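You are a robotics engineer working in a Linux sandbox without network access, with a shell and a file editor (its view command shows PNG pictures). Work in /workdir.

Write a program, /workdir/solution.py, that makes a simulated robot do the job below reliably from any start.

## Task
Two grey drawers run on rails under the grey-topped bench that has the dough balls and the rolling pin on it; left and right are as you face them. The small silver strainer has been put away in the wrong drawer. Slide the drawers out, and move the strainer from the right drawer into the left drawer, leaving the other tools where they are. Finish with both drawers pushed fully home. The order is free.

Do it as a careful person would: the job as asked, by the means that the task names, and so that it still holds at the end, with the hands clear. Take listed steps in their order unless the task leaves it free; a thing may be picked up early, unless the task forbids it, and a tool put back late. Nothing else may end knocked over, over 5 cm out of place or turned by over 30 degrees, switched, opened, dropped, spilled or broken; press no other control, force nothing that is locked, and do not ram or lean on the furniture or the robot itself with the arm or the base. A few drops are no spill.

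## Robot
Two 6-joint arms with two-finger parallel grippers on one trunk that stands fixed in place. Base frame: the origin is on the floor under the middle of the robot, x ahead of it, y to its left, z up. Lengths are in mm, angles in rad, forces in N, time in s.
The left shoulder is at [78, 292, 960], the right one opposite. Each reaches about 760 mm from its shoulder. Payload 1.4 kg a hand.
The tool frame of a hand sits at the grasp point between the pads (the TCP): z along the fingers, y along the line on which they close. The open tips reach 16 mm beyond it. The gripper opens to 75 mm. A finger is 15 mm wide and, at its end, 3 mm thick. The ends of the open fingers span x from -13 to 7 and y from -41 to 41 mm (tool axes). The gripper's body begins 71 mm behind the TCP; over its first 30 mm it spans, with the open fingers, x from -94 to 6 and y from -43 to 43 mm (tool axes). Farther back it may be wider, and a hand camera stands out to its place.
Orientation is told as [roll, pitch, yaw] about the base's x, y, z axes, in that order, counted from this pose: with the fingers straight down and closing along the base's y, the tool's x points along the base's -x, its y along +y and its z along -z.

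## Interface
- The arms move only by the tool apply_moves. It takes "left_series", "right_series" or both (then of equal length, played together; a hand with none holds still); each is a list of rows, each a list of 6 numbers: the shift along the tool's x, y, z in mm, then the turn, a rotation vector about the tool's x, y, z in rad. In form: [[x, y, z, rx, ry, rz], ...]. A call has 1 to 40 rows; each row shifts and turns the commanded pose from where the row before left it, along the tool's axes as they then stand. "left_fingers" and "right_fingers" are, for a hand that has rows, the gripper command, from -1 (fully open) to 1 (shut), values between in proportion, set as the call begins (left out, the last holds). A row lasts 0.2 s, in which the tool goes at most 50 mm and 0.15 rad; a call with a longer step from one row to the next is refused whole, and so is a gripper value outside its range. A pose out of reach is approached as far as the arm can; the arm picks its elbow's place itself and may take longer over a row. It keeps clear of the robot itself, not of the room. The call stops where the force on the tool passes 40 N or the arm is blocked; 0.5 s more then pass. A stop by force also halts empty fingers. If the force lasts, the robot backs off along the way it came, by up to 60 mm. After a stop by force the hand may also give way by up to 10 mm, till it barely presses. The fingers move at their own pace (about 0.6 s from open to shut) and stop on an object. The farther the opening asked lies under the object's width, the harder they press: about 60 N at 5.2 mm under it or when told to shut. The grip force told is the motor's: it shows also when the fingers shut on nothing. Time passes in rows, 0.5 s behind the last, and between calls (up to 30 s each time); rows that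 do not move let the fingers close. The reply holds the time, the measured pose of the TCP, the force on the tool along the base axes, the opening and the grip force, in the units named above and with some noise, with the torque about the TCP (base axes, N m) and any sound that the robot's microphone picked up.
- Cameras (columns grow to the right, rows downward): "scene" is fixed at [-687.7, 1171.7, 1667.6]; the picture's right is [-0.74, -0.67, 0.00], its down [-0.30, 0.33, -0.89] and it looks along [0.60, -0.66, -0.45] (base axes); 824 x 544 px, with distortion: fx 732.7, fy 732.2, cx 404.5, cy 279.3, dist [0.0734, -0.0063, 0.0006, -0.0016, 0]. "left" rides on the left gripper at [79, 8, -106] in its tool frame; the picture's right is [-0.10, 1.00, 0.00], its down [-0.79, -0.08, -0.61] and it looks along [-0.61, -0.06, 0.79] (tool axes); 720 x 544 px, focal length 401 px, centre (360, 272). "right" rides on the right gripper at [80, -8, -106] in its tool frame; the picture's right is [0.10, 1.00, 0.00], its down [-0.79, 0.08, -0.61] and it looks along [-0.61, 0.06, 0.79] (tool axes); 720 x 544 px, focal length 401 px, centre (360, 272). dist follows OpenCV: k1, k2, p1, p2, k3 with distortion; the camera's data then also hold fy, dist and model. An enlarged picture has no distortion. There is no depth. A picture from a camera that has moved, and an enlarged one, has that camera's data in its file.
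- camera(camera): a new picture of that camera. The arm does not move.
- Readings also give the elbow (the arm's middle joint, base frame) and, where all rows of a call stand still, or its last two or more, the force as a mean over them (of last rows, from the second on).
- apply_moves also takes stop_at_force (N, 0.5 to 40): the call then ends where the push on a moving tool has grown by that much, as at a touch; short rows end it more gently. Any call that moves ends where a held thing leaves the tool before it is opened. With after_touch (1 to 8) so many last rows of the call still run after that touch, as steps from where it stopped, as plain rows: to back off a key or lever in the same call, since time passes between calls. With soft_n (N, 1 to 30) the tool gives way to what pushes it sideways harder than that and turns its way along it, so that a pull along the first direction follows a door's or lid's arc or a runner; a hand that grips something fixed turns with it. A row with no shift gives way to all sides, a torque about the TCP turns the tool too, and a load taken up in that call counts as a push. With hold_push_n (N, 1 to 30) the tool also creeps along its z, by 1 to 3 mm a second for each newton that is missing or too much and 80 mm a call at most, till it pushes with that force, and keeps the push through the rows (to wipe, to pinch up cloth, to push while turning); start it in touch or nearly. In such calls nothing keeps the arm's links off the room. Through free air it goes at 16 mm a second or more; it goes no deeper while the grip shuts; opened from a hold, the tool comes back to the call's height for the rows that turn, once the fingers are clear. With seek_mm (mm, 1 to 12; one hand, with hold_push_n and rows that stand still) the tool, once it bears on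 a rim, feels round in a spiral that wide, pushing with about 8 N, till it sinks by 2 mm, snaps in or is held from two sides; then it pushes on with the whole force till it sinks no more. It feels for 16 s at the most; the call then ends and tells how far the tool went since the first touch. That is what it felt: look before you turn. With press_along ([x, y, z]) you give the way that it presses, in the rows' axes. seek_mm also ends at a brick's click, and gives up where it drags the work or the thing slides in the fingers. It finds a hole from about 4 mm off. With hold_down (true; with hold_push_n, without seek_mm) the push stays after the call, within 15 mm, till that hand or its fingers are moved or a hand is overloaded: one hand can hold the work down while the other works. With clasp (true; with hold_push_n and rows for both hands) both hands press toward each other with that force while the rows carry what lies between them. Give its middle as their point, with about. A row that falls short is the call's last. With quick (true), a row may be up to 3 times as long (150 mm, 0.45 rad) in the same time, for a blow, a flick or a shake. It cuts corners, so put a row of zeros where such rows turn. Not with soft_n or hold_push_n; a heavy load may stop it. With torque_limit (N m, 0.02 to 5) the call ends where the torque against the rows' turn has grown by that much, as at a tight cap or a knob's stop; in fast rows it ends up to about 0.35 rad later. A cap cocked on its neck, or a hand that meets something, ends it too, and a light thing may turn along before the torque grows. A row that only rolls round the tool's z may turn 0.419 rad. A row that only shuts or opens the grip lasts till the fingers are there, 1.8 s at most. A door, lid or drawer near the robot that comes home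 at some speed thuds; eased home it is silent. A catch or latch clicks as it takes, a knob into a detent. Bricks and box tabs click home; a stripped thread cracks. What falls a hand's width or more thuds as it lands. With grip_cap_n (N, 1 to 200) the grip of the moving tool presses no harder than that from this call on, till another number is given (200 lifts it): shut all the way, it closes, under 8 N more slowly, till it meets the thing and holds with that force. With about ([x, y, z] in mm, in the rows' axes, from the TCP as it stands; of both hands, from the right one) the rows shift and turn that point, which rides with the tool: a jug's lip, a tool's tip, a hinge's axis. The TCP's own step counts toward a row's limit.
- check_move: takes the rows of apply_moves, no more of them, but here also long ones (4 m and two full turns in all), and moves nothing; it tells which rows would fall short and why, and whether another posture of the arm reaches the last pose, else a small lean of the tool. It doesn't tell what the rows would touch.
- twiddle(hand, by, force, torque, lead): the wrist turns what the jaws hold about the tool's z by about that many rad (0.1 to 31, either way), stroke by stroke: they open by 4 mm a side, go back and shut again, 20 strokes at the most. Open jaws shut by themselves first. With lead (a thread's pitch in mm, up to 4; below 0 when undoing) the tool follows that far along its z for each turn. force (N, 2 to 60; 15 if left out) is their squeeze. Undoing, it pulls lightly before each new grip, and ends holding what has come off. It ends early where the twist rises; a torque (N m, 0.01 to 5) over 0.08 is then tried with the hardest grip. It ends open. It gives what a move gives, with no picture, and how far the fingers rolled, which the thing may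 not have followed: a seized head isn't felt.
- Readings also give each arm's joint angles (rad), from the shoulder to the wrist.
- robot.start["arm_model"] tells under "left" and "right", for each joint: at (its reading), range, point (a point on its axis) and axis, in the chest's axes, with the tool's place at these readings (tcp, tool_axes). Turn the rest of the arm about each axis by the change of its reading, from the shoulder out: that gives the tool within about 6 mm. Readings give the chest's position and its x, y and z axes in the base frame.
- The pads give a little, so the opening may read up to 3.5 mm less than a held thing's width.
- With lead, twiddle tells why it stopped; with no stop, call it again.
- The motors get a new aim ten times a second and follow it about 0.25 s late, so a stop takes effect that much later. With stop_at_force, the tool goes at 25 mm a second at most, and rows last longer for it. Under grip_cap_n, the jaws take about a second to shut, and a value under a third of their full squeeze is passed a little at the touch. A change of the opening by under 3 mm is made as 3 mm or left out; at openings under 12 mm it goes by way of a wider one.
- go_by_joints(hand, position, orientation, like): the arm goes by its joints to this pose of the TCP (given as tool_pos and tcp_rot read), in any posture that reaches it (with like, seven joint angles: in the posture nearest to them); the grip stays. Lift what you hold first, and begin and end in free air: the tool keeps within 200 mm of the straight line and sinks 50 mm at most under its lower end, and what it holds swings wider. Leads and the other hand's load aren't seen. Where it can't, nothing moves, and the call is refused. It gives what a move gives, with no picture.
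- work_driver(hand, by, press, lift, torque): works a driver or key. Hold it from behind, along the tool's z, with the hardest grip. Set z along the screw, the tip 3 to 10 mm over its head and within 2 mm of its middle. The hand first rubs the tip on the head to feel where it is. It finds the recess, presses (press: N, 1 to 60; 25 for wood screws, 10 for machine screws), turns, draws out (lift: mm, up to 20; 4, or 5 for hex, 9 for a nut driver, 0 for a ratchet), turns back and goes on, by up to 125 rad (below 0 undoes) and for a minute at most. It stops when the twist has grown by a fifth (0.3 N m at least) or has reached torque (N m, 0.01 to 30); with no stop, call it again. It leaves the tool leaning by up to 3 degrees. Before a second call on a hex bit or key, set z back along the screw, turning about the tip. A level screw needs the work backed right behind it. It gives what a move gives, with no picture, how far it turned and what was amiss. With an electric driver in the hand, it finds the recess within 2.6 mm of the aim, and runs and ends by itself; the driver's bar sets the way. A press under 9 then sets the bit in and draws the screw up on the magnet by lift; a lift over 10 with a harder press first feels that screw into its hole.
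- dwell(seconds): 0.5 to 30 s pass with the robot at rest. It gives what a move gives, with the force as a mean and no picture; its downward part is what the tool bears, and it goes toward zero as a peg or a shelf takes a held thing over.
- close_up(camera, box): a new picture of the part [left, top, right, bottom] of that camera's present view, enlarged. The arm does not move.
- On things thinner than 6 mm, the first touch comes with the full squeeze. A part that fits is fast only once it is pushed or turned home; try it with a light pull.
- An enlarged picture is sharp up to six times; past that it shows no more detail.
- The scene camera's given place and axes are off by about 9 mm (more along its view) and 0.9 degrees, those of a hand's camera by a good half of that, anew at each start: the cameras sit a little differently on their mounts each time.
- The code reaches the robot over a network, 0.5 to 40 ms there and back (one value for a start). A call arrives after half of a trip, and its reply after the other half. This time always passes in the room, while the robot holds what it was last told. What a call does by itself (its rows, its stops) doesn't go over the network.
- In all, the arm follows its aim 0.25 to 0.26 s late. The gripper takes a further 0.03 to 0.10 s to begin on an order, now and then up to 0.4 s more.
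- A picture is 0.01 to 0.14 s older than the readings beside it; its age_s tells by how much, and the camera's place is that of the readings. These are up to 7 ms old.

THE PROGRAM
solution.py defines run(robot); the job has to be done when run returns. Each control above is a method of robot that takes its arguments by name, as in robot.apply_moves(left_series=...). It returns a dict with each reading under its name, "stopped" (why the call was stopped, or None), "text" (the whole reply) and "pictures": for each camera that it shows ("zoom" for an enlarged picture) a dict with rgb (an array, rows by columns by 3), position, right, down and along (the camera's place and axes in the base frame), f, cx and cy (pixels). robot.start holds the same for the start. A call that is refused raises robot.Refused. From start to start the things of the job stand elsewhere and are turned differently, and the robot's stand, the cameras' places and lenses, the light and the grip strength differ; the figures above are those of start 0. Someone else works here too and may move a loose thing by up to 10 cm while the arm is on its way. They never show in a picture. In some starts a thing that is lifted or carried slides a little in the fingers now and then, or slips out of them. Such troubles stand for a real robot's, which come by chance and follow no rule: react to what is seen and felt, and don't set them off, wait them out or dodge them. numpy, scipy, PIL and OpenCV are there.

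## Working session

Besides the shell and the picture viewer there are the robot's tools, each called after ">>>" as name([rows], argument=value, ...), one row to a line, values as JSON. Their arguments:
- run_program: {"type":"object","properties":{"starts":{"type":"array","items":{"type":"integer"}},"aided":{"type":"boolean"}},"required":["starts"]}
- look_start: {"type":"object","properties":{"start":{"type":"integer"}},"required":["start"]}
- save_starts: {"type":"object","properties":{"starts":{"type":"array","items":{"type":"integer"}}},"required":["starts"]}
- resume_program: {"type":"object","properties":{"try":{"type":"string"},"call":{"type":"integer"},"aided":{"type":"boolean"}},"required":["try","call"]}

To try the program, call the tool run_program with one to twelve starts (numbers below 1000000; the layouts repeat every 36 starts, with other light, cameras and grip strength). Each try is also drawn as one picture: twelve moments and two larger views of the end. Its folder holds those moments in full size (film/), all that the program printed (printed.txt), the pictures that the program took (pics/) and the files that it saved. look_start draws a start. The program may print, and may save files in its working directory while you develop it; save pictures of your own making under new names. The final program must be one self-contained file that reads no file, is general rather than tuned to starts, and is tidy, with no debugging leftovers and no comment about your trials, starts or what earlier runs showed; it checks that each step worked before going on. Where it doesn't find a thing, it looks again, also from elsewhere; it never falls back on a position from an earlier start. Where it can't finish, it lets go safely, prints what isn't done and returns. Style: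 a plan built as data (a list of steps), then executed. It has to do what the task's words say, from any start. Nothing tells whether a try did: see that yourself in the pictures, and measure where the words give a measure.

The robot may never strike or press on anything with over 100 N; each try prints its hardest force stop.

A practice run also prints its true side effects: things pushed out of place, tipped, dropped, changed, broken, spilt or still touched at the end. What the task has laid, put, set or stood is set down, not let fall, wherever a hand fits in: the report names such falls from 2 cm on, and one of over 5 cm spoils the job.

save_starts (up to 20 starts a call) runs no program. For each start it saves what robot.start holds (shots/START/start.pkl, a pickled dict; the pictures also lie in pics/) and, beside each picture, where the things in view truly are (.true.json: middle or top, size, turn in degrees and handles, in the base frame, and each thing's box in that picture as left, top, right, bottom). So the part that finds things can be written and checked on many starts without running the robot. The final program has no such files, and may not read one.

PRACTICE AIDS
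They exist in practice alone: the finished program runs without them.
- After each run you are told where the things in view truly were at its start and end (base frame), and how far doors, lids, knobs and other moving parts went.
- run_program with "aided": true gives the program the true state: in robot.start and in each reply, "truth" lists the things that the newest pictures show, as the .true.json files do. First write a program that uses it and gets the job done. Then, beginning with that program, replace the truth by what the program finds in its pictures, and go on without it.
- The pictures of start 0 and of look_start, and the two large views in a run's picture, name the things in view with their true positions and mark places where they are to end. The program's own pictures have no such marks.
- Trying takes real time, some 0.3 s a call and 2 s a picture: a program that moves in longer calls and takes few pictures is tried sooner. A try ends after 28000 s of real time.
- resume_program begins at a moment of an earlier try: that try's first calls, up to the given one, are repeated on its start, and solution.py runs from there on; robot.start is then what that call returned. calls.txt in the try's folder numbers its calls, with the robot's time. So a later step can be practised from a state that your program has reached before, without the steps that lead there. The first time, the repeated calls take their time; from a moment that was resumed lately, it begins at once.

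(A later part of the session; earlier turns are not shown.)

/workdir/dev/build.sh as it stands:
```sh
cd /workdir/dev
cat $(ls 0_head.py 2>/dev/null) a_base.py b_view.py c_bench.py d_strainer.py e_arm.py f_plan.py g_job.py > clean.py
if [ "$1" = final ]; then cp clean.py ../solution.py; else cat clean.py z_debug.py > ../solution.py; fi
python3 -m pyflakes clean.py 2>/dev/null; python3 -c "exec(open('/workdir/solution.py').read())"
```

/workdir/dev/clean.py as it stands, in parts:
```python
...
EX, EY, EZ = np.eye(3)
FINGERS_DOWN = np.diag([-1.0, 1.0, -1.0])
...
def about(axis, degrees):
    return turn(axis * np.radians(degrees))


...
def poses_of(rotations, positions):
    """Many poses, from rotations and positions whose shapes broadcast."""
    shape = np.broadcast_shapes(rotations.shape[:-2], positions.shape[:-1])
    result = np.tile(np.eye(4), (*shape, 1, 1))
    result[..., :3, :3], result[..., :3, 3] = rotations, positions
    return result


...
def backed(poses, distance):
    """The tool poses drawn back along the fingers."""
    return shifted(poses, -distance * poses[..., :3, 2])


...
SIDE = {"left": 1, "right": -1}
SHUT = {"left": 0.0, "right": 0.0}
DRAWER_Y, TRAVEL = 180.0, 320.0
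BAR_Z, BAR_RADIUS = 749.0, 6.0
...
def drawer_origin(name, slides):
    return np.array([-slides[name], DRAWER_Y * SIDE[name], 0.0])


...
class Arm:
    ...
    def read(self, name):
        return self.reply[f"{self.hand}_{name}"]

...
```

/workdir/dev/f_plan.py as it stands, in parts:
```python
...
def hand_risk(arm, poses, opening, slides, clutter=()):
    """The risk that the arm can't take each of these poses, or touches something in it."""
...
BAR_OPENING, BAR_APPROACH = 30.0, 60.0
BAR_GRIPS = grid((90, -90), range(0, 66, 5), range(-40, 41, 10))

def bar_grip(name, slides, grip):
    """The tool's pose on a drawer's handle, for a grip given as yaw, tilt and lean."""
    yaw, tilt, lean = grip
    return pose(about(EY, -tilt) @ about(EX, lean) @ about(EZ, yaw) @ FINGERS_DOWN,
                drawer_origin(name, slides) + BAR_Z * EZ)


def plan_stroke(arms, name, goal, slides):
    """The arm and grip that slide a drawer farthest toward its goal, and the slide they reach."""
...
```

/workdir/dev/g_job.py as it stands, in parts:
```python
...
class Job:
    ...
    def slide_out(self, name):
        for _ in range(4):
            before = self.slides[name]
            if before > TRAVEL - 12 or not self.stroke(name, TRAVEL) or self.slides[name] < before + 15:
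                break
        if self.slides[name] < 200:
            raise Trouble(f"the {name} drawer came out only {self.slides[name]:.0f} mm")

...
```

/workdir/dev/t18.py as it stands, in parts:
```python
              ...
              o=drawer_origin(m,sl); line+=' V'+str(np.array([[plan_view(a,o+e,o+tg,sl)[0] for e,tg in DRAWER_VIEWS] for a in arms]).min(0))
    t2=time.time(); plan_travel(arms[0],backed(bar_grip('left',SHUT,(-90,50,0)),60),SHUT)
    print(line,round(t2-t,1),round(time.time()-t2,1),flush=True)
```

```bash
cd /workdir/dev; ls -la *.py build.sh ../solution.py | awk '{print $5,$8,$9}'; grep -n "def plan_stroke" -A 26 f_plan.py
```

```text
57765 10:56 ../solution.py
3200 10:56 a_base.py
6350 10:53 b_view.py
333 10:56 build.sh
9169 10:49 c_bench.py
1233 10:39 c_bench0.py
3850 10:24 c_plan0.py
53764 10:56 clean.py
2534 10:24 d_arm0.py
7169 10:56 d_strainer.py
1500 10:48 data.py
1194 09:58 e1.py
1339 10:06 e2.py
741 10:10 e3.py
2407 10:24 e4.py
5758 10:56 e_arm.py
1557 09:58 explore_lib.py
13134 10:56 f_plan.py
8984 10:56 g_job.py
1667 09:58 kin.py
751 10:02 sheet.py
259 10:31 show.py
595 09:58 t1.py
1321 10:39 t10.py
4758 10:40 t11.py
323 10:43 t12.py
860 10:43 t13.py
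1090 10:44 t14.py
3829 10:46 t15.py
1097 10:49 t16.py
1065 10:53 t17.py
1218 10:56 t18.py
597 10:05 t2.py
564 10:05 t3.py
456 10:11 t4.py
625 10:12 t5.py
746 10:13 t6.py
975 10:32 t7.py
2918 10:36 t8.py
541 10:39 t9.py
2820 10:05 vis0.py
4001 10:56 z_debug.py
148:def plan_stroke(arms, name, goal, slides):
149-    """The arm and grip that slide a drawer farthest toward its goal, and the slide they reach."""
150-    count = int(np.ceil(abs(goal - slides[name]) / 10)) + 1
151-    stations = np.linspace(slides[name], goal, max(count, 2))
152-    grips = np.array([bar_grip(name, slides, grip) for grip in BAR_GRIPS])
153-    best = (-np.inf,)
154-    for arm in arms:
155-        on_bar, off_bar = [], []
156-        for slide in stations:
157-            poses, moved = shifted(grips, (slides[name] - slide) * EX), {**slides, name: slide}
158-            on_bar.append(hand_risk(arm, poses, 22, moved))
159-            off_bar.append(hand_risk(arm, backed(poses, BAR_APPROACH), BAR_OPENING, moved))
160-        risk = np.maximum(np.maximum.accumulate(on_bar), np.maximum(off_bar, off_bar[0]))
161-        awkward = (np.abs(BAR_GRIPS[:, 1] - 35) / 400 + np.abs(BAR_GRIPS[:, 2]) / 200
162-                   + 0.05 * (BAR_GRIPS[:, 0] * SIDE[arm.hand] > 0) + 0.2 * (arm.hand != name))
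163-        gain = np.sqrt(np.linspace(0, 1, len(stations)))[:, None] - awkward - 1.5 * risk
164-        gain[(risk > 1.2) | (stations == stations[0])[:, None]] = -np.inf
165-        station, grip = np.unravel_index(np.argmax(gain), gain.shape)
166-        if gain[station, grip] > best[0]:
167-            best = gain[station, grip], arm, BAR_GRIPS[grip], stations[station]
168-    return best[1:] or None
169-
170-
171-@dataclass
172-class Grasp:
173-    """The tool's pose in the strainer's frame, the opening it needs, and how much it is shunned."""
174-    tool: np.ndarray
```

```bash
cd /workdir/dev; python3 - <<'E'
s=open('f_plan.py').read()
a=s.index('def plan_stroke'); b=s.index('@dataclass\nclass Grasp')
s=s[:a]+'''def plan_stroke(arms, name, goal, slides):
    """The first of the strokes that best slide a drawer toward its goal, as an arm, a grip and
    the slide it reaches; None if no stroke is worth making."""
    count = int(np.ceil(abs(goal - slides[name]) / 10)) + 1
    stations = np.linspace(slides[name], goal, max(count, 2))
    give = (0, 6 if goal else -9, 0)  # the wrist tilts by so many degrees under the drawer's drag
    options = list(itertools.product(arms, BAR_GRIPS))
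    on_bar, off_bar = [], []
    for slide in stations:
        moved = {**slides, name: slide}
        grips, strained = [bar_grip(name, moved, BAR_GRIPS + extra) for extra in (0, give)]
        on_bar.append(np.ravel([hand_risk(arm, strained, 12, moved) for arm in arms]))
        off_bar.append(np.ravel([np.maximum(hand_risk(arm, grips, 22, moved),
                                            hand_risk(arm, backed(grips, BAR_APPROACH), BAR_OPENING, moved))
                                 for arm in arms]))
    effort = [0.3 + abs(tilt - 35) / 400 + abs(lean) / 200 + 0.05 * (yaw * SIDE[arm.hand] > 0)
              + 0.2 * (arm.hand != name) for arm, (yaw, tilt, lean) in options]
    cost_from, stroke = np.abs(goal - stations) / 50 + (0 if goal else 9) * (stations > 0), None
    for start in reversed(range(len(stations) - 1)):
        risk = np.max([np.maximum.accumulate(on_bar[start:]), off_bar[start:]], axis=0)
        cost = (np.maximum(risk, off_bar[start]) + effort + cost_from[start:, None])[1:]
        end, option = np.unravel_index(np.argmin(cost), cost.shape)
        stroke = (*options[option], stations[start + 1 + end]) if cost.min() < cost_from[start] else None
        cost_from[start] = min(cost.min(), cost_from[start])
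    return stroke


'''+s[b:]
a=s.index('def bar_grip'); b=s.index('def plan_stroke')
s=s[:a]+'''def bar_grip(name, slides, grips):
    """The tool's poses on a drawer's handle, for grips given as yaw, tilt and lean in degrees."""
    rotations = Rotation.from_euler("zxy", grips[..., [0, 2, 1]] * (1, 1, -1), degrees=True)
    return poses_of(rotations.as_matrix() @ FINGERS_DOWN, drawer_origin(name, slides) + BAR_Z * EZ)


'''+s[b:]
open('f_plan.py','w').write(s)
s=open('g_job.py').read()
s=s.replace("if before > TRAVEL - 12 or not self.stroke","if not self.stroke")
open('g_job.py','w').write(s)
E
sh build.sh; sed -i 's/(-90,50,0)/np.array([-90,50,0.])/' t18.py; OMP_NUM_THREADS=1 python3 t18.py; python3 - <<'E'
exec(open('/workdir/dev/clean.py').read())
print(np.abs(bar_grip('left',SHUT,np.array([90,35,20.]))[:3,:3]-about(EY,-35)@about(EX,20)@about(EZ,90)@FINGERS_DOWN).max())
E
```

```text
0 [572.  50.] | r: r[90 35  0]60 r[90 10  0]320 | l: l[-90  35   0]70 l[-90  10   0]320 V[0.1 0.1 0.3 0.1] V[0.2 0.1 0.3 0.1] | l: l[-90  10   0]100 l[-90  45   0]0 | r: r[90 15  0]110 r[90 45  0]0 7.2 0.2
1 [622.   0.] | r: r[90 30  0]320 | l: l[-90  30   0]320 V[0.2 0.2 0.4 0.2] V[0.2 0.2 0.4 0.2] | l: l[-90  30   0]160 l[-90  45   0]0 | r: r[90 30  0]160 r[90 45  0]0 5.6 0.3
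2 [581.5 369. ] | r: l[-90  40 -30]320 | l: l[-90  35   0]60 l[-90  15  10]260 none V[0.1 0.1 0.3 0.1] V[0.4 0.2 0.5 0.6] | l: l[-90  10   0]90 l[-90  45   0]0 | r: l[-90  50 -30]0 4.5 0.2
4 [522.  50.] | r: r[90 35  0]60 r[90 10  0]280 none | l: l[-90  35   0]80 l[-90   5   0]290 none V[0.1 0.1 0.3 0.1] V[0.2 0.1 0.3 0.1] | l: l[-90   5   0]110 l[-90  45   0]0 | r: r[90 10  0]90 r[90 45  0]0 7.0 0.3
5 [622. 100.] | r: r[90 30 10]320 | l: l[-90  35   0]60 l[-90  15   0]320 V[0.2 0.2 0.4 0.2] V[0.2 0.2 0.4 0.2] | l: l[-90  20   0]150 l[-90  45   0]0 | r: r[90 30  0]270 r[90 45  0]0 6.7 0.3
6 [572.   0.] | r: r[90 35  0]70 r[90 10  0]320 | l: l[-90  35   0]70 l[-90  10   0]320 V[0.2 0.1 0.3 0.1] V[0.2 0.1 0.3 0.1] | l: l[-90  15   0]100 l[-90  45   0]0 | r: r[90 15  0]100 r[90 45  0]0 7.1 0.2
7 [622.  50.] | r: r[90 30  0]320 | l: l[-90  30   0]320 V[0.2 0.1 0.4 0.2] V[0.2 0.2 0.4 0.2] | l: l[-90  20   0]150 l[-90  45   0]0 | r: r[90 30  0]170 r[90 45  0]0 5.3 0.2
12 [522. 100.] | r: r[90 35  0]60 r[90 10  0]280 none | l: l[-90  35   0]80 l[-90   5   0]280 none V[0.1 0.1 0.3 0.1] V[0.2 0.2 0.4 0.1] | l: l[-90  10   0]100 l[-90  50  10]0 | r: r[90 10  0]110 r[90 45  0]0 7.0 0.3
18 [672. -50.] | r: r[90 35  0]320 | l: l[-90  40   0]320 V[0.2 0.2 0.5 0.2] V[0.2 0.2 0.4 0.2] | l: l[-90  45 -10]0 | r: r[ 90  45 -10]0 4.9 0.3
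2.220446049250313e-16
```

>>> run_program(starts=[36,37,38,43,50,54], aided=true)

```text
start 36: the program ran to its end; ended at 320 s after 338 calls; force stops 1, the hardest at 40 N; side effects: none; picture: runs/009_start36/film.png
truly, at the start (base frame, mm): right shaping bench drawer middle [740.0, -130.0, 723.0], slid to 0.0 (shut 0.0, open 320.0); left shaping bench drawer middle [740.0, 230.0, 723.0], slid to 0.0 (shut 0.0, open 320.0)
truly, at the end (base frame, mm): right shaping bench drawer middle [420.0, -130.0, 723.0], slid to 320.0 (shut 0.0, open 320.0); left shaping bench drawer middle [740.0, 230.0, 723.0], slid to 0.0 (shut 0.0, open 320.0); tea strainer middle [790.0, 275.0, 720.0], turned -6.0 degrees; left shaping bench drawer inside top [822.0, 230.0, 696.0], turned -90.0 degrees; rolling pin middle [690.0, 380.0, 908.0], turned -90.0 degrees; wooden spoon middle [502.0, -45.0, 704.0], turned -178.0 degrees; dough ball middle [770.0, 50.0, 899.0]; flour scoop middle [822.0, 130.0, 717.0], turned 179.0 degrees; whisk middle [821.0, 222.0, 723.0], turned -178.0 degrees; dough ball middle [880.0, 150.0, 899.0]; potato masher middle [502.0, -245.0, 726.0], turned -178.0 degrees; oil dish middle [970.0, 270.0, 900.0], turned 180.0 degrees
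truly, parts that move: right shaping bench drawer slides from 0 (shut) to 320 (open) mm: 0 at the start, 0 to 320 on the way, 320 at the end; left shaping bench drawer slides from 0 (shut) to 320 (open) mm: 0 at the start, 0 to 316.4 on the way, 0 at the end
Not done: push the left drawer home (the left arm was stopped: stopped in row 8 (left hand): the force on the tool passed its limit at 40 N (the readings are from after the stop); the commanded pose is now the measured one)

start 37: the program ran to its end; ended at 316 s after 299 calls; force stops 0; side effects: none; picture: runs/009_start37/film.png
truly, at the start (base frame, mm): right shaping bench drawer middle [790.0, -180.0, 723.0], slid to 0.0 (shut 0.0, open 320.0); left shaping bench drawer middle [790.0, 180.0, 723.0], slid to 0.0 (shut 0.0, open 320.0); tea strainer middle [841.0, -180.0, 720.0], turned -178.0 degrees; rolling pin middle [740.0, 330.0, 908.0], turned -90.0 degrees; flour bowl middle [800.0, -280.0, 915.0], turned -180.0 degrees
truly, at the end (base frame, mm): right shaping bench drawer middle [790.0, -180.0, 723.0], slid to 0.0 (shut 0.0, open 320.0); left shaping bench drawer middle [790.0, 180.0, 723.0], slid to 0.0 (shut 0.0, open 320.0); tea strainer middle [749.0, 135.0, 739.0], turned -116.0 degrees
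truly, parts that move: right shaping bench drawer slides from 0 (shut) to 320 (open) mm: 0 at the start, 0 to 320 on the way, 0 at the end; left shaping bench drawer slides from 0 (shut) to 320 (open) mm: 0 at the start, 0 to 320 on the way, 0 at the end

start 38: the program ran to its end; ended at 286 s after 289 calls; force stops 1, the hardest at 40 N; side effects: none; picture: runs/009_start38/film.png
truly, at the start (base frame, mm): right shaping bench drawer middle [827.0, 360.0, 723.0], slid to 0.0 (shut 0.0, open 320.0); left shaping bench drawer middle [573.0, 615.0, 723.0], slid to 0.0 (shut 0.0, open 320.0); rolling pin middle [431.0, 686.0, 908.0], turned -45.0 degrees
truly, at the end (base frame, mm): right shaping bench drawer middle [605.0, 138.0, 723.0], slid to 314.7 (shut 0.0, open 320.0); left shaping bench drawer middle [573.0, 615.0, 723.0], slid to 0.0 (shut 0.0, open 320.0); tea strainer middle [616.0, 689.0, 727.0], turned 165.0 degrees; rolling pin middle [431.0, 686.0, 908.0], turned -45.0 degrees; wooden spoon middle [621.0, 296.0, 704.0], turned -133.0 degrees; dough ball middle [721.0, 509.0, 899.0]; flour scoop middle [704.0, 603.0, 717.0], turned -139.0 degrees; whisk middle [629.0, 673.0, 723.0], turned -136.0 degrees; pastry brush middle [474.0, 827.0, 886.0], turned -55.0 degrees; dough ball middle [728.0, 658.0, 899.0]; oil dish middle [707.0, 806.0, 900.0], turned -135.0 degrees
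truly, parts that move: right shaping bench drawer slides from 0 (shut) to 320 (open) mm: 0 at the start, 0 to 314.7 on the way, 314.7 at the end; left shaping bench drawer slides from 0 (shut) to 320 (open) mm: 0 at the start, 0 to 256.7 on the way, 0 at the end
Not done: push the left drawer home (the left arm was stopped: stopped in row 6 (left hand): the force on the tool passed its limit at 40 N (the readings are from after the stop); the commanded pose is now the measured one)

start 43: the program ran to its end; ended at 53 s after 53 calls; force stops 1, the hardest at 48 N; side effects: none; picture: runs/009_start43/film.png
truly, at the start (base frame, mm): right shaping bench drawer middle [790.0, -130.0, 723.0], slid to 0.0 (shut 0.0, open 320.0); left shaping bench drawer middle [790.0, 230.0, 723.0], slid to 0.0 (shut 0.0, open 320.0); tea strainer middle [890.0, -82.0, 720.0], turned 174.0 degrees; left shaping bench drawer inside top [872.0, 230.0, 696.0], turned -90.0 degrees; rolling pin middle [740.0, 380.0, 908.0], turned -90.0 degrees; flour bowl middle [800.0, -230.0, 915.0], turned -180.0 degrees
truly, at the end (base frame, mm): right shaping bench drawer middle [470.0, -130.0, 723.0], slid to 320.0 (shut 0.0, open 320.0); left shaping bench drawer middle [790.0, 230.0, 723.0], slid to 0.0 (shut 0.0, open 320.0); tea strainer middle [570.0, -81.0, 720.0], turned 174.0 degrees; left shaping bench drawer inside top [872.0, 230.0, 696.0], turned -90.0 degrees; potato masher middle [552.0, -192.0, 726.0], turned -178.0 degrees; wooden spoon middle [552.0, 8.0, 704.0], turned -178.0 degrees
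truly, parts that move: right shaping bench drawer slides from 0 (shut) to 320 (open) mm: 0 at the start, 0 to 320 on the way, 320 at the end; left shaping bench drawer slides from 0 (shut) to 320 (open) mm: 0 at the start, 0 to 0 on the way, 0 at the end
Not done: slide the right drawer out (the right arm was stopped: stopped in row 5 (right hand): the force on the tool passed its limit at 48 N (the readings are from after the stop); the commanded pose is now the measured one)

start 50: the program ran to its end; ended at 60 s after 63 calls; force stops 0; side effects: none; picture: runs/009_start50/film.png
truly, at the start (base frame, mm): right shaping bench drawer middle [690.0, -130.0, 723.0], slid to 0.0 (shut 0.0, open 320.0); left shaping bench drawer middle [690.0, 230.0, 723.0], slid to 0.0 (shut 0.0, open 320.0); tea strainer middle [745.0, -130.0, 720.0], turned -178.0 degrees; rolling pin middle [640.0, 380.0, 908.0], turned -90.0 degrees; flour bowl middle [700.0, -230.0, 915.0], turned -180.0 degrees; pastry brush middle [770.0, 450.0, 886.0], turned -100.0 degrees; dough in a tub middle [750.0, -500.0, 907.0], turned 180.0 degrees; dough tub middle [750.0, -500.0, 944.0], turned -90.0 degrees; dough ball middle [720.0, 50.0, 899.0]; wooden spatula middle [772.0, 330.0, 702.0], turned -178.0 degrees; dough tub lid middle [750.0, -500.0, 1003.0], turned -90.0 degrees; whisk middle [772.0, 230.0, 723.0], turned 179.0 degrees
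truly, at the end (base frame, mm): right shaping bench drawer middle [618.0, -130.0, 723.0], slid to 71.3 (shut 0.0, open 320.0); left shaping bench drawer middle [690.0, 230.0, 723.0], slid to 0.0 (shut 0.0, open 320.0); tea strainer middle [674.0, -129.0, 720.0], turned -178.0 degrees; wooden spoon middle [674.0, -30.0, 704.0], turned -178.0 degrees; potato masher middle [674.0, -230.0, 726.0], turned -178.0 degrees; flour bowl middle [700.0, -230.0, 915.0], turned -180.0 degrees; dough ball middle [720.0, 50.0, 899.0]; rolling pin middle [640.0, 380.0, 908.0], turned -90.0 degrees; flour scoop middle [772.0, 130.0, 717.0], turned 179.0 degrees
truly, parts that move: right shaping bench drawer slides from 0 (shut) to 320 (open) mm: 0 at the start, 0 to 71.3 on the way, 71.3 at the end; left shaping bench drawer slides from 0 (shut) to 320 (open) mm: 0 at the start, 0 to 0 on the way, 0 at the end
Not done: slide the right drawer out (the right drawer's handle was not seen)

start 54: the program ran to its end; ended at 330 s after 311 calls; force stops 0; side effects: none; picture: runs/009_start54/film.png
truly, at the start (base frame, mm): right shaping bench drawer middle [840.0, -230.0, 723.0], slid to 0.0 (shut 0.0, open 320.0); left shaping bench drawer middle [840.0, 130.0, 723.0], slid to 0.0 (shut 0.0, open 320.0); tea strainer middle [887.0, -225.0, 720.0], turned 5.0 degrees; rolling pin middle [790.0, 280.0, 908.0], turned -90.0 degrees
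truly, at the end (base frame, mm): right shaping bench drawer middle [840.0, -230.0, 723.0], slid to 0.0 (shut 0.0, open 320.0); left shaping bench drawer middle [840.0, 130.0, 723.0], slid to 0.0 (shut 0.0, open 320.0); tea strainer middle [797.0, 150.0, 720.0], turned 70.0 degrees
truly, parts that move: right shaping bench drawer slides from 0 (shut) to 320 (open) mm: 0 at the start, 0 to 320 on the way, 0 at the end; left shaping bench drawer slides from 0 (shut) to 320 (open) mm: 0 at the start, 0 to 320 on the way, 0 at the end
```

```bash
cd /workdir/dev && ls && wc -l *.py && cat a_base.py b_view.py
```

```text
a_base.py
b_view.py
ba.pkl
build.sh
c_bench.py
c_bench0.py
c_plan0.py
clean.py
d_arm0.py
d_strainer.py
data.py
e1.py
e2.py
e3.py
e4.py
e_arm.py
explore_lib.py
f_plan.py
g_job.py
kin.py
mounts.pkl
obs.pkl
sheet.py
show.py
t1.py
t10.py
t11.py
t12.py
t13.py
t14.py
t15.py
t16.py
t17.py
t18.py
t2.py
t3.py
t4.py
t5.py
t6.py
t7.py
t8.py
t9.py
vis0.py
z_debug.py
    95 a_base.py
   126 b_view.py
   182 c_bench.py
    20 c_bench0.py
    75 c_plan0.py
  1141 clean.py
    46 d_arm0.py
   143 d_strainer.py
    24 data.py
    29 e1.py
    17 e2.py
    11 e3.py
    46 e4.py
   126 e_arm.py
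    31 explore_lib.py
   265 f_plan.py
   204 g_job.py
    35 kin.py
    16 sheet.py
     4 show.py
    14 t1.py
    21 t10.py
    70 t11.py
     6 t12.py
    19 t13.py
    17 t14.py
    48 t15.py
    12 t16.py
    15 t17.py
    25 t18.py
    15 t2.py
    11 t3.py
    10 t4.py
    12 t5.py
    17 t6.py
    15 t7.py
    51 t8.py
    10 t9.py
    55 vis0.py
    56 z_debug.py
  3135 total
import itertools
import re
from contextlib import suppress
from dataclasses import dataclass
from functools import cached_property

import cv2
import numpy as np
from scipy.ndimage import distance_transform_edt, map_coordinates
from scipy.spatial.transform import Rotation

# ---------------------------------------------------------------------------------------------
# Geometry. Poses are 4 x 4 matrices; lengths are in mm.
# ---------------------------------------------------------------------------------------------

EX, EY, EZ = np.eye(3)
FINGERS_DOWN = np.diag([-1.0, 1.0, -1.0])
STRIDE, CREEP = 30.0, 8.0  # mm a row, in the open and close to things


def turn(vector):
    return Rotation.from_rotvec(vector).as_matrix()


def turn_vector(rotation):
    return Rotation.from_matrix(rotation).as_rotvec()


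def about(axis, degrees):
    return turn(axis * np.radians(degrees))


def pose(rotation=np.eye(3), position=(0, 0, 0)):
    result = np.eye(4)
    result[:3, :3], result[:3, 3] = rotation, position
    return result


def poses_of(rotations, positions):
    """Many poses, from rotations and positions whose shapes broadcast."""
    shape = np.broadcast_shapes(rotations.shape[:-2], positions.shape[:-1])
    result = np.tile(np.eye(4), (*shape, 1, 1))
    result[..., :3, :3], result[..., :3, 3] = rotations, positions
    return result


def shifted(poses, shift):
    result = np.array(poses, float)
    result[..., :3, 3] += shift
    return result


def backed(poses, distance):
    """The tool poses drawn back along the fingers."""
    return shifted(poses, -distance * poses[..., :3, 2])


def place(poses, points):
    """Points given in the frame of one or many poses, in the frame of the poses' parent."""
    return points @ np.swapaxes(poses[..., :3, :3], -1, -2) + poses[..., None, :3, 3]


def unit(vectors):
    return vectors / np.maximum(np.linalg.norm(vectors, axis=-1, keepdims=True), 1e-9)


def grid(*axes):
    return np.stack(np.meshgrid(*axes, indexing="ij"), -1).reshape(-1, len(axes)).astype(float)


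def span(reach, step):
    return step * np.arange(-round(reach / step), round(reach / step) + 1)


def between(start, end, step):
    """Evenly spaced poses after start, up to and including end."""
    shift = end[:3, 3] - start[:3, 3]
    twist = turn_vector(start[:3, :3].T @ end[:3, :3])
    count = int(np.ceil(max(np.linalg.norm(shift) / step, np.linalg.norm(twist) / 0.1, 1)))
    return [pose(start[:3, :3] @ turn(twist * share), start[:3, 3] + shift * share)
            for share in np.arange(1, count + 1) / count]



def through(corners, step):
    """Evenly spaced poses from the first corner through all the others."""
    return [corners[0]] + [one for start, end in zip(corners, corners[1:])
                           if not np.allclose(start, end) for one in between(start, end, step)]


def fit_step(rates, misses, weights, doubt, gone=0.0):
    """The least-squares step that undoes the misses, each unknown being held to its guess."""
    weighted = rates * weights[:, None]
    return -np.linalg.solve(weighted.T @ weighted + np.diag(doubt ** -2.0),
                            weighted.T @ (misses * weights) + gone / doubt ** 2)

# ---------------------------------------------------------------------------------------------
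# Pictures of the hand cameras
# ---------------------------------------------------------------------------------------------

# The two edges of a finger that stand out in its camera's picture, in the tool frame, with y
# counted from the finger's pad.
FINGER_OUTER = np.array([(7, 1.5, 15), (7, 3.8, 4), (7, 5.5, -8), (7, 9.8, -20), (7, 15, -32),
                         (7, 20, -44)])
FINGER_INNER = np.array([(-4, 0, 15), (-13, 0, 6), (-20, 0, -3), (-24.5, 0, -12), (-30, 0, -21),
                         (-36, 0, -30)])


def sample(image, pixels):
    """The image's values at these pixels, interpolated; zero outside it."""
    return map_coordinates(image, [pixels[..., 1], pixels[..., 0]], order=1, prefilter=False)


def samples_along(line, count):
    """Points on every piece of a polyline, and the direction of the line at each."""
    share = (np.arange(count)[:, None, None] + 0.5) / count
    steps = np.diff(line, axis=0)
    return (line[:-1] + share * steps).reshape(-1, 3), np.tile(unit(steps), (count, 1))


class View:
    """A picture with the pose of the tool as it was read and the camera's place on the tool."""

    def __init__(self, picture, tool, opening, mount_error):
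        self.rgb, self.tool, self.opening = picture["rgb"], tool, opening
        self.focal, self.centre = picture["f"], np.array([picture["cx"], picture["cy"]])
        axes = Rotation.from_matrix(np.c_[picture["right"], picture["down"], picture["along"]])
        given = np.linalg.inv(tool) @ pose(axes.as_matrix(), picture["position"])
        self.mount = shifted(given, mount_error)
        self.grey = cv2.cvtColor(self.rgb, cv2.COLOR_RGB2GRAY).astype(np.float32)
        self.light = np.log(cv2.GaussianBlur(self.grey, (0, 0), 1.0) + 8)
        self.slope = [cv2.Sobel(self.light, -1, 1 - k, k) / 8 for k in (0, 1)]

    def pixels(self, camera, points):
        """Where points show, the camera's pose being given in their frame."""
        seen = (points - camera[:3, 3]) @ camera[:3, :3]
        return self.centre + self.focal * seen[..., :2] / np.maximum(seen[..., 2:], 1.0)

    def rays(self, pixels):
        flat = (pixels - self.centre) / self.focal
        return unit(np.concatenate([flat, np.ones_like(flat[..., :1])], -1))

    def finger_edge(self, edge, side):
        return (edge + self.opening / 2 * EY) * (1, side, 1)

    @cached_property
    def clear(self):
        """One where the gripper does not hide the room, else zero."""
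        mask = np.ones(self.grey.shape, np.uint8)
        finger = np.r_[FINGER_OUTER, FINGER_INNER, [(7, 27, -58), (-60, 0, -58)]]
        parts = [self.finger_edge(finger, side) for side in (1, -1)]
        for part in parts + [grid((-40, 10), (-66, 66), (-56, -80))]:
            outline = cv2.convexHull(self.pixels(self.mount, part).astype(np.int32))
            cv2.fillConvexPoly(mask, outline, 0)
        return cv2.erode(mask, np.ones((11, 11)), borderValue=0).astype(np.float32)

    def finger_match(self, errors):
        """How well the fingers' outline shows if the camera sits off its place by each error."""
        edges = [(FINGER_OUTER, 1)] + [(FINGER_INNER, -1)] * (self.opening > 24)
        total = 0
        for (edge, outward), side in itertools.product(edges, (1, -1)):
            points, along = samples_along(self.finger_edge(edge, side), 5)
            way = unit(self.pixels(self.mount, points + along) - self.pixels(self.mount, points))
            pixels = self.pixels(self.mount, points - errors[:, None])
            rise = sample(self.slope[0], pixels) * way[:, 1] - sample(self.slope[1], pixels) * way[:, 0]
            total = total + np.tanh(outward * side * rise / 0.08).sum(-1)
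        return total

    def detail(self, blur):
        """The strength of fine detail, and its direction as a vector at twice its angle."""
        gx, gy = self.slope
        xx, xy, yy = [cv2.GaussianBlur(part, (0, 0), blur) for part in (gx * gx, gx * gy, gy * gy)]
        return xx + yy, yy - xx, -2 * xy

    @cached_property
    def noise(self):
        return max(np.quantile(self.detail(1.0)[0][self.clear > 0], 0.3), 2e-5)

    @cached_property
    def grain(self):
        strength, *direction = self.detail(1.0)
        return [part / (strength + 5 * self.noise) * self.clear for part in direction]

    @cached_property
    def speckle(self):
        """Toward one where the picture has fine detail that runs in all directions."""
        strength, *direction = self.detail(3.0)
        mixed = strength - np.hypot(*direction)
        return mixed / (0.25 * strength + 0.75 * mixed + 5 * self.noise) * self.clear

    @cached_property
    def busy(self):
        """One on and near the edges of things, zero on plain surfaces."""
        edges = self.detail(1.0)[0] > max(7 * self.noise, 0.025 ** 2)
        return cv2.morphologyEx(edges.astype(np.float32), cv2.MORPH_CLOSE, np.ones((9, 9)))

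    def line_match(self, points, ways):
        """From -1 to 1, how clearly a line runs through each point in the given direction."""
        pixels = self.pixels(self.camera, points)
        dx, dy = np.moveaxis(unit(self.pixels(self.camera, points + ways) - pixels), -1, 0)
        cosine, sine = self.grain
        return sample(cosine, pixels) * (dx * dx - dy * dy) + sample(sine, pixels) * 2 * dx * dy

    @cached_property
    def lines(self):
        """The straight lines of the room in the picture, as pairs of end pixels."""
        even = (255 * (self.grey / 255) ** 0.6).astype(np.uint8)
        found = cv2.createLineSegmentDetector(cv2.LSD_REFINE_STD, quant=1.2).detect(even)[0]
        ends = np.zeros((0, 2, 2)) if found is None else found.reshape(-1, 2, 2).astype(float)
        inner = ends[:, :1] + np.linspace(0.1, 0.9, 5)[:, None] * np.diff(ends, axis=1)
        long = np.linalg.norm(ends[:, 1] - ends[:, 0], axis=-1) > 14
        return ends[long & (sample(self.clear, inner).mean(-1) > 0.5)]


def mount_error(views):
    """How far the camera sits from the place that the views assume, told by the fingers."""
    best = np.zeros(3)
    for reach, step in ((13.5, 1.5), (1.6, 0.4)):
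        errors = best + grid(*[span(reach, step)] * 3)
        best = errors[np.argmax(sum(view.finger_match(errors) for view in views))]
    return best
```

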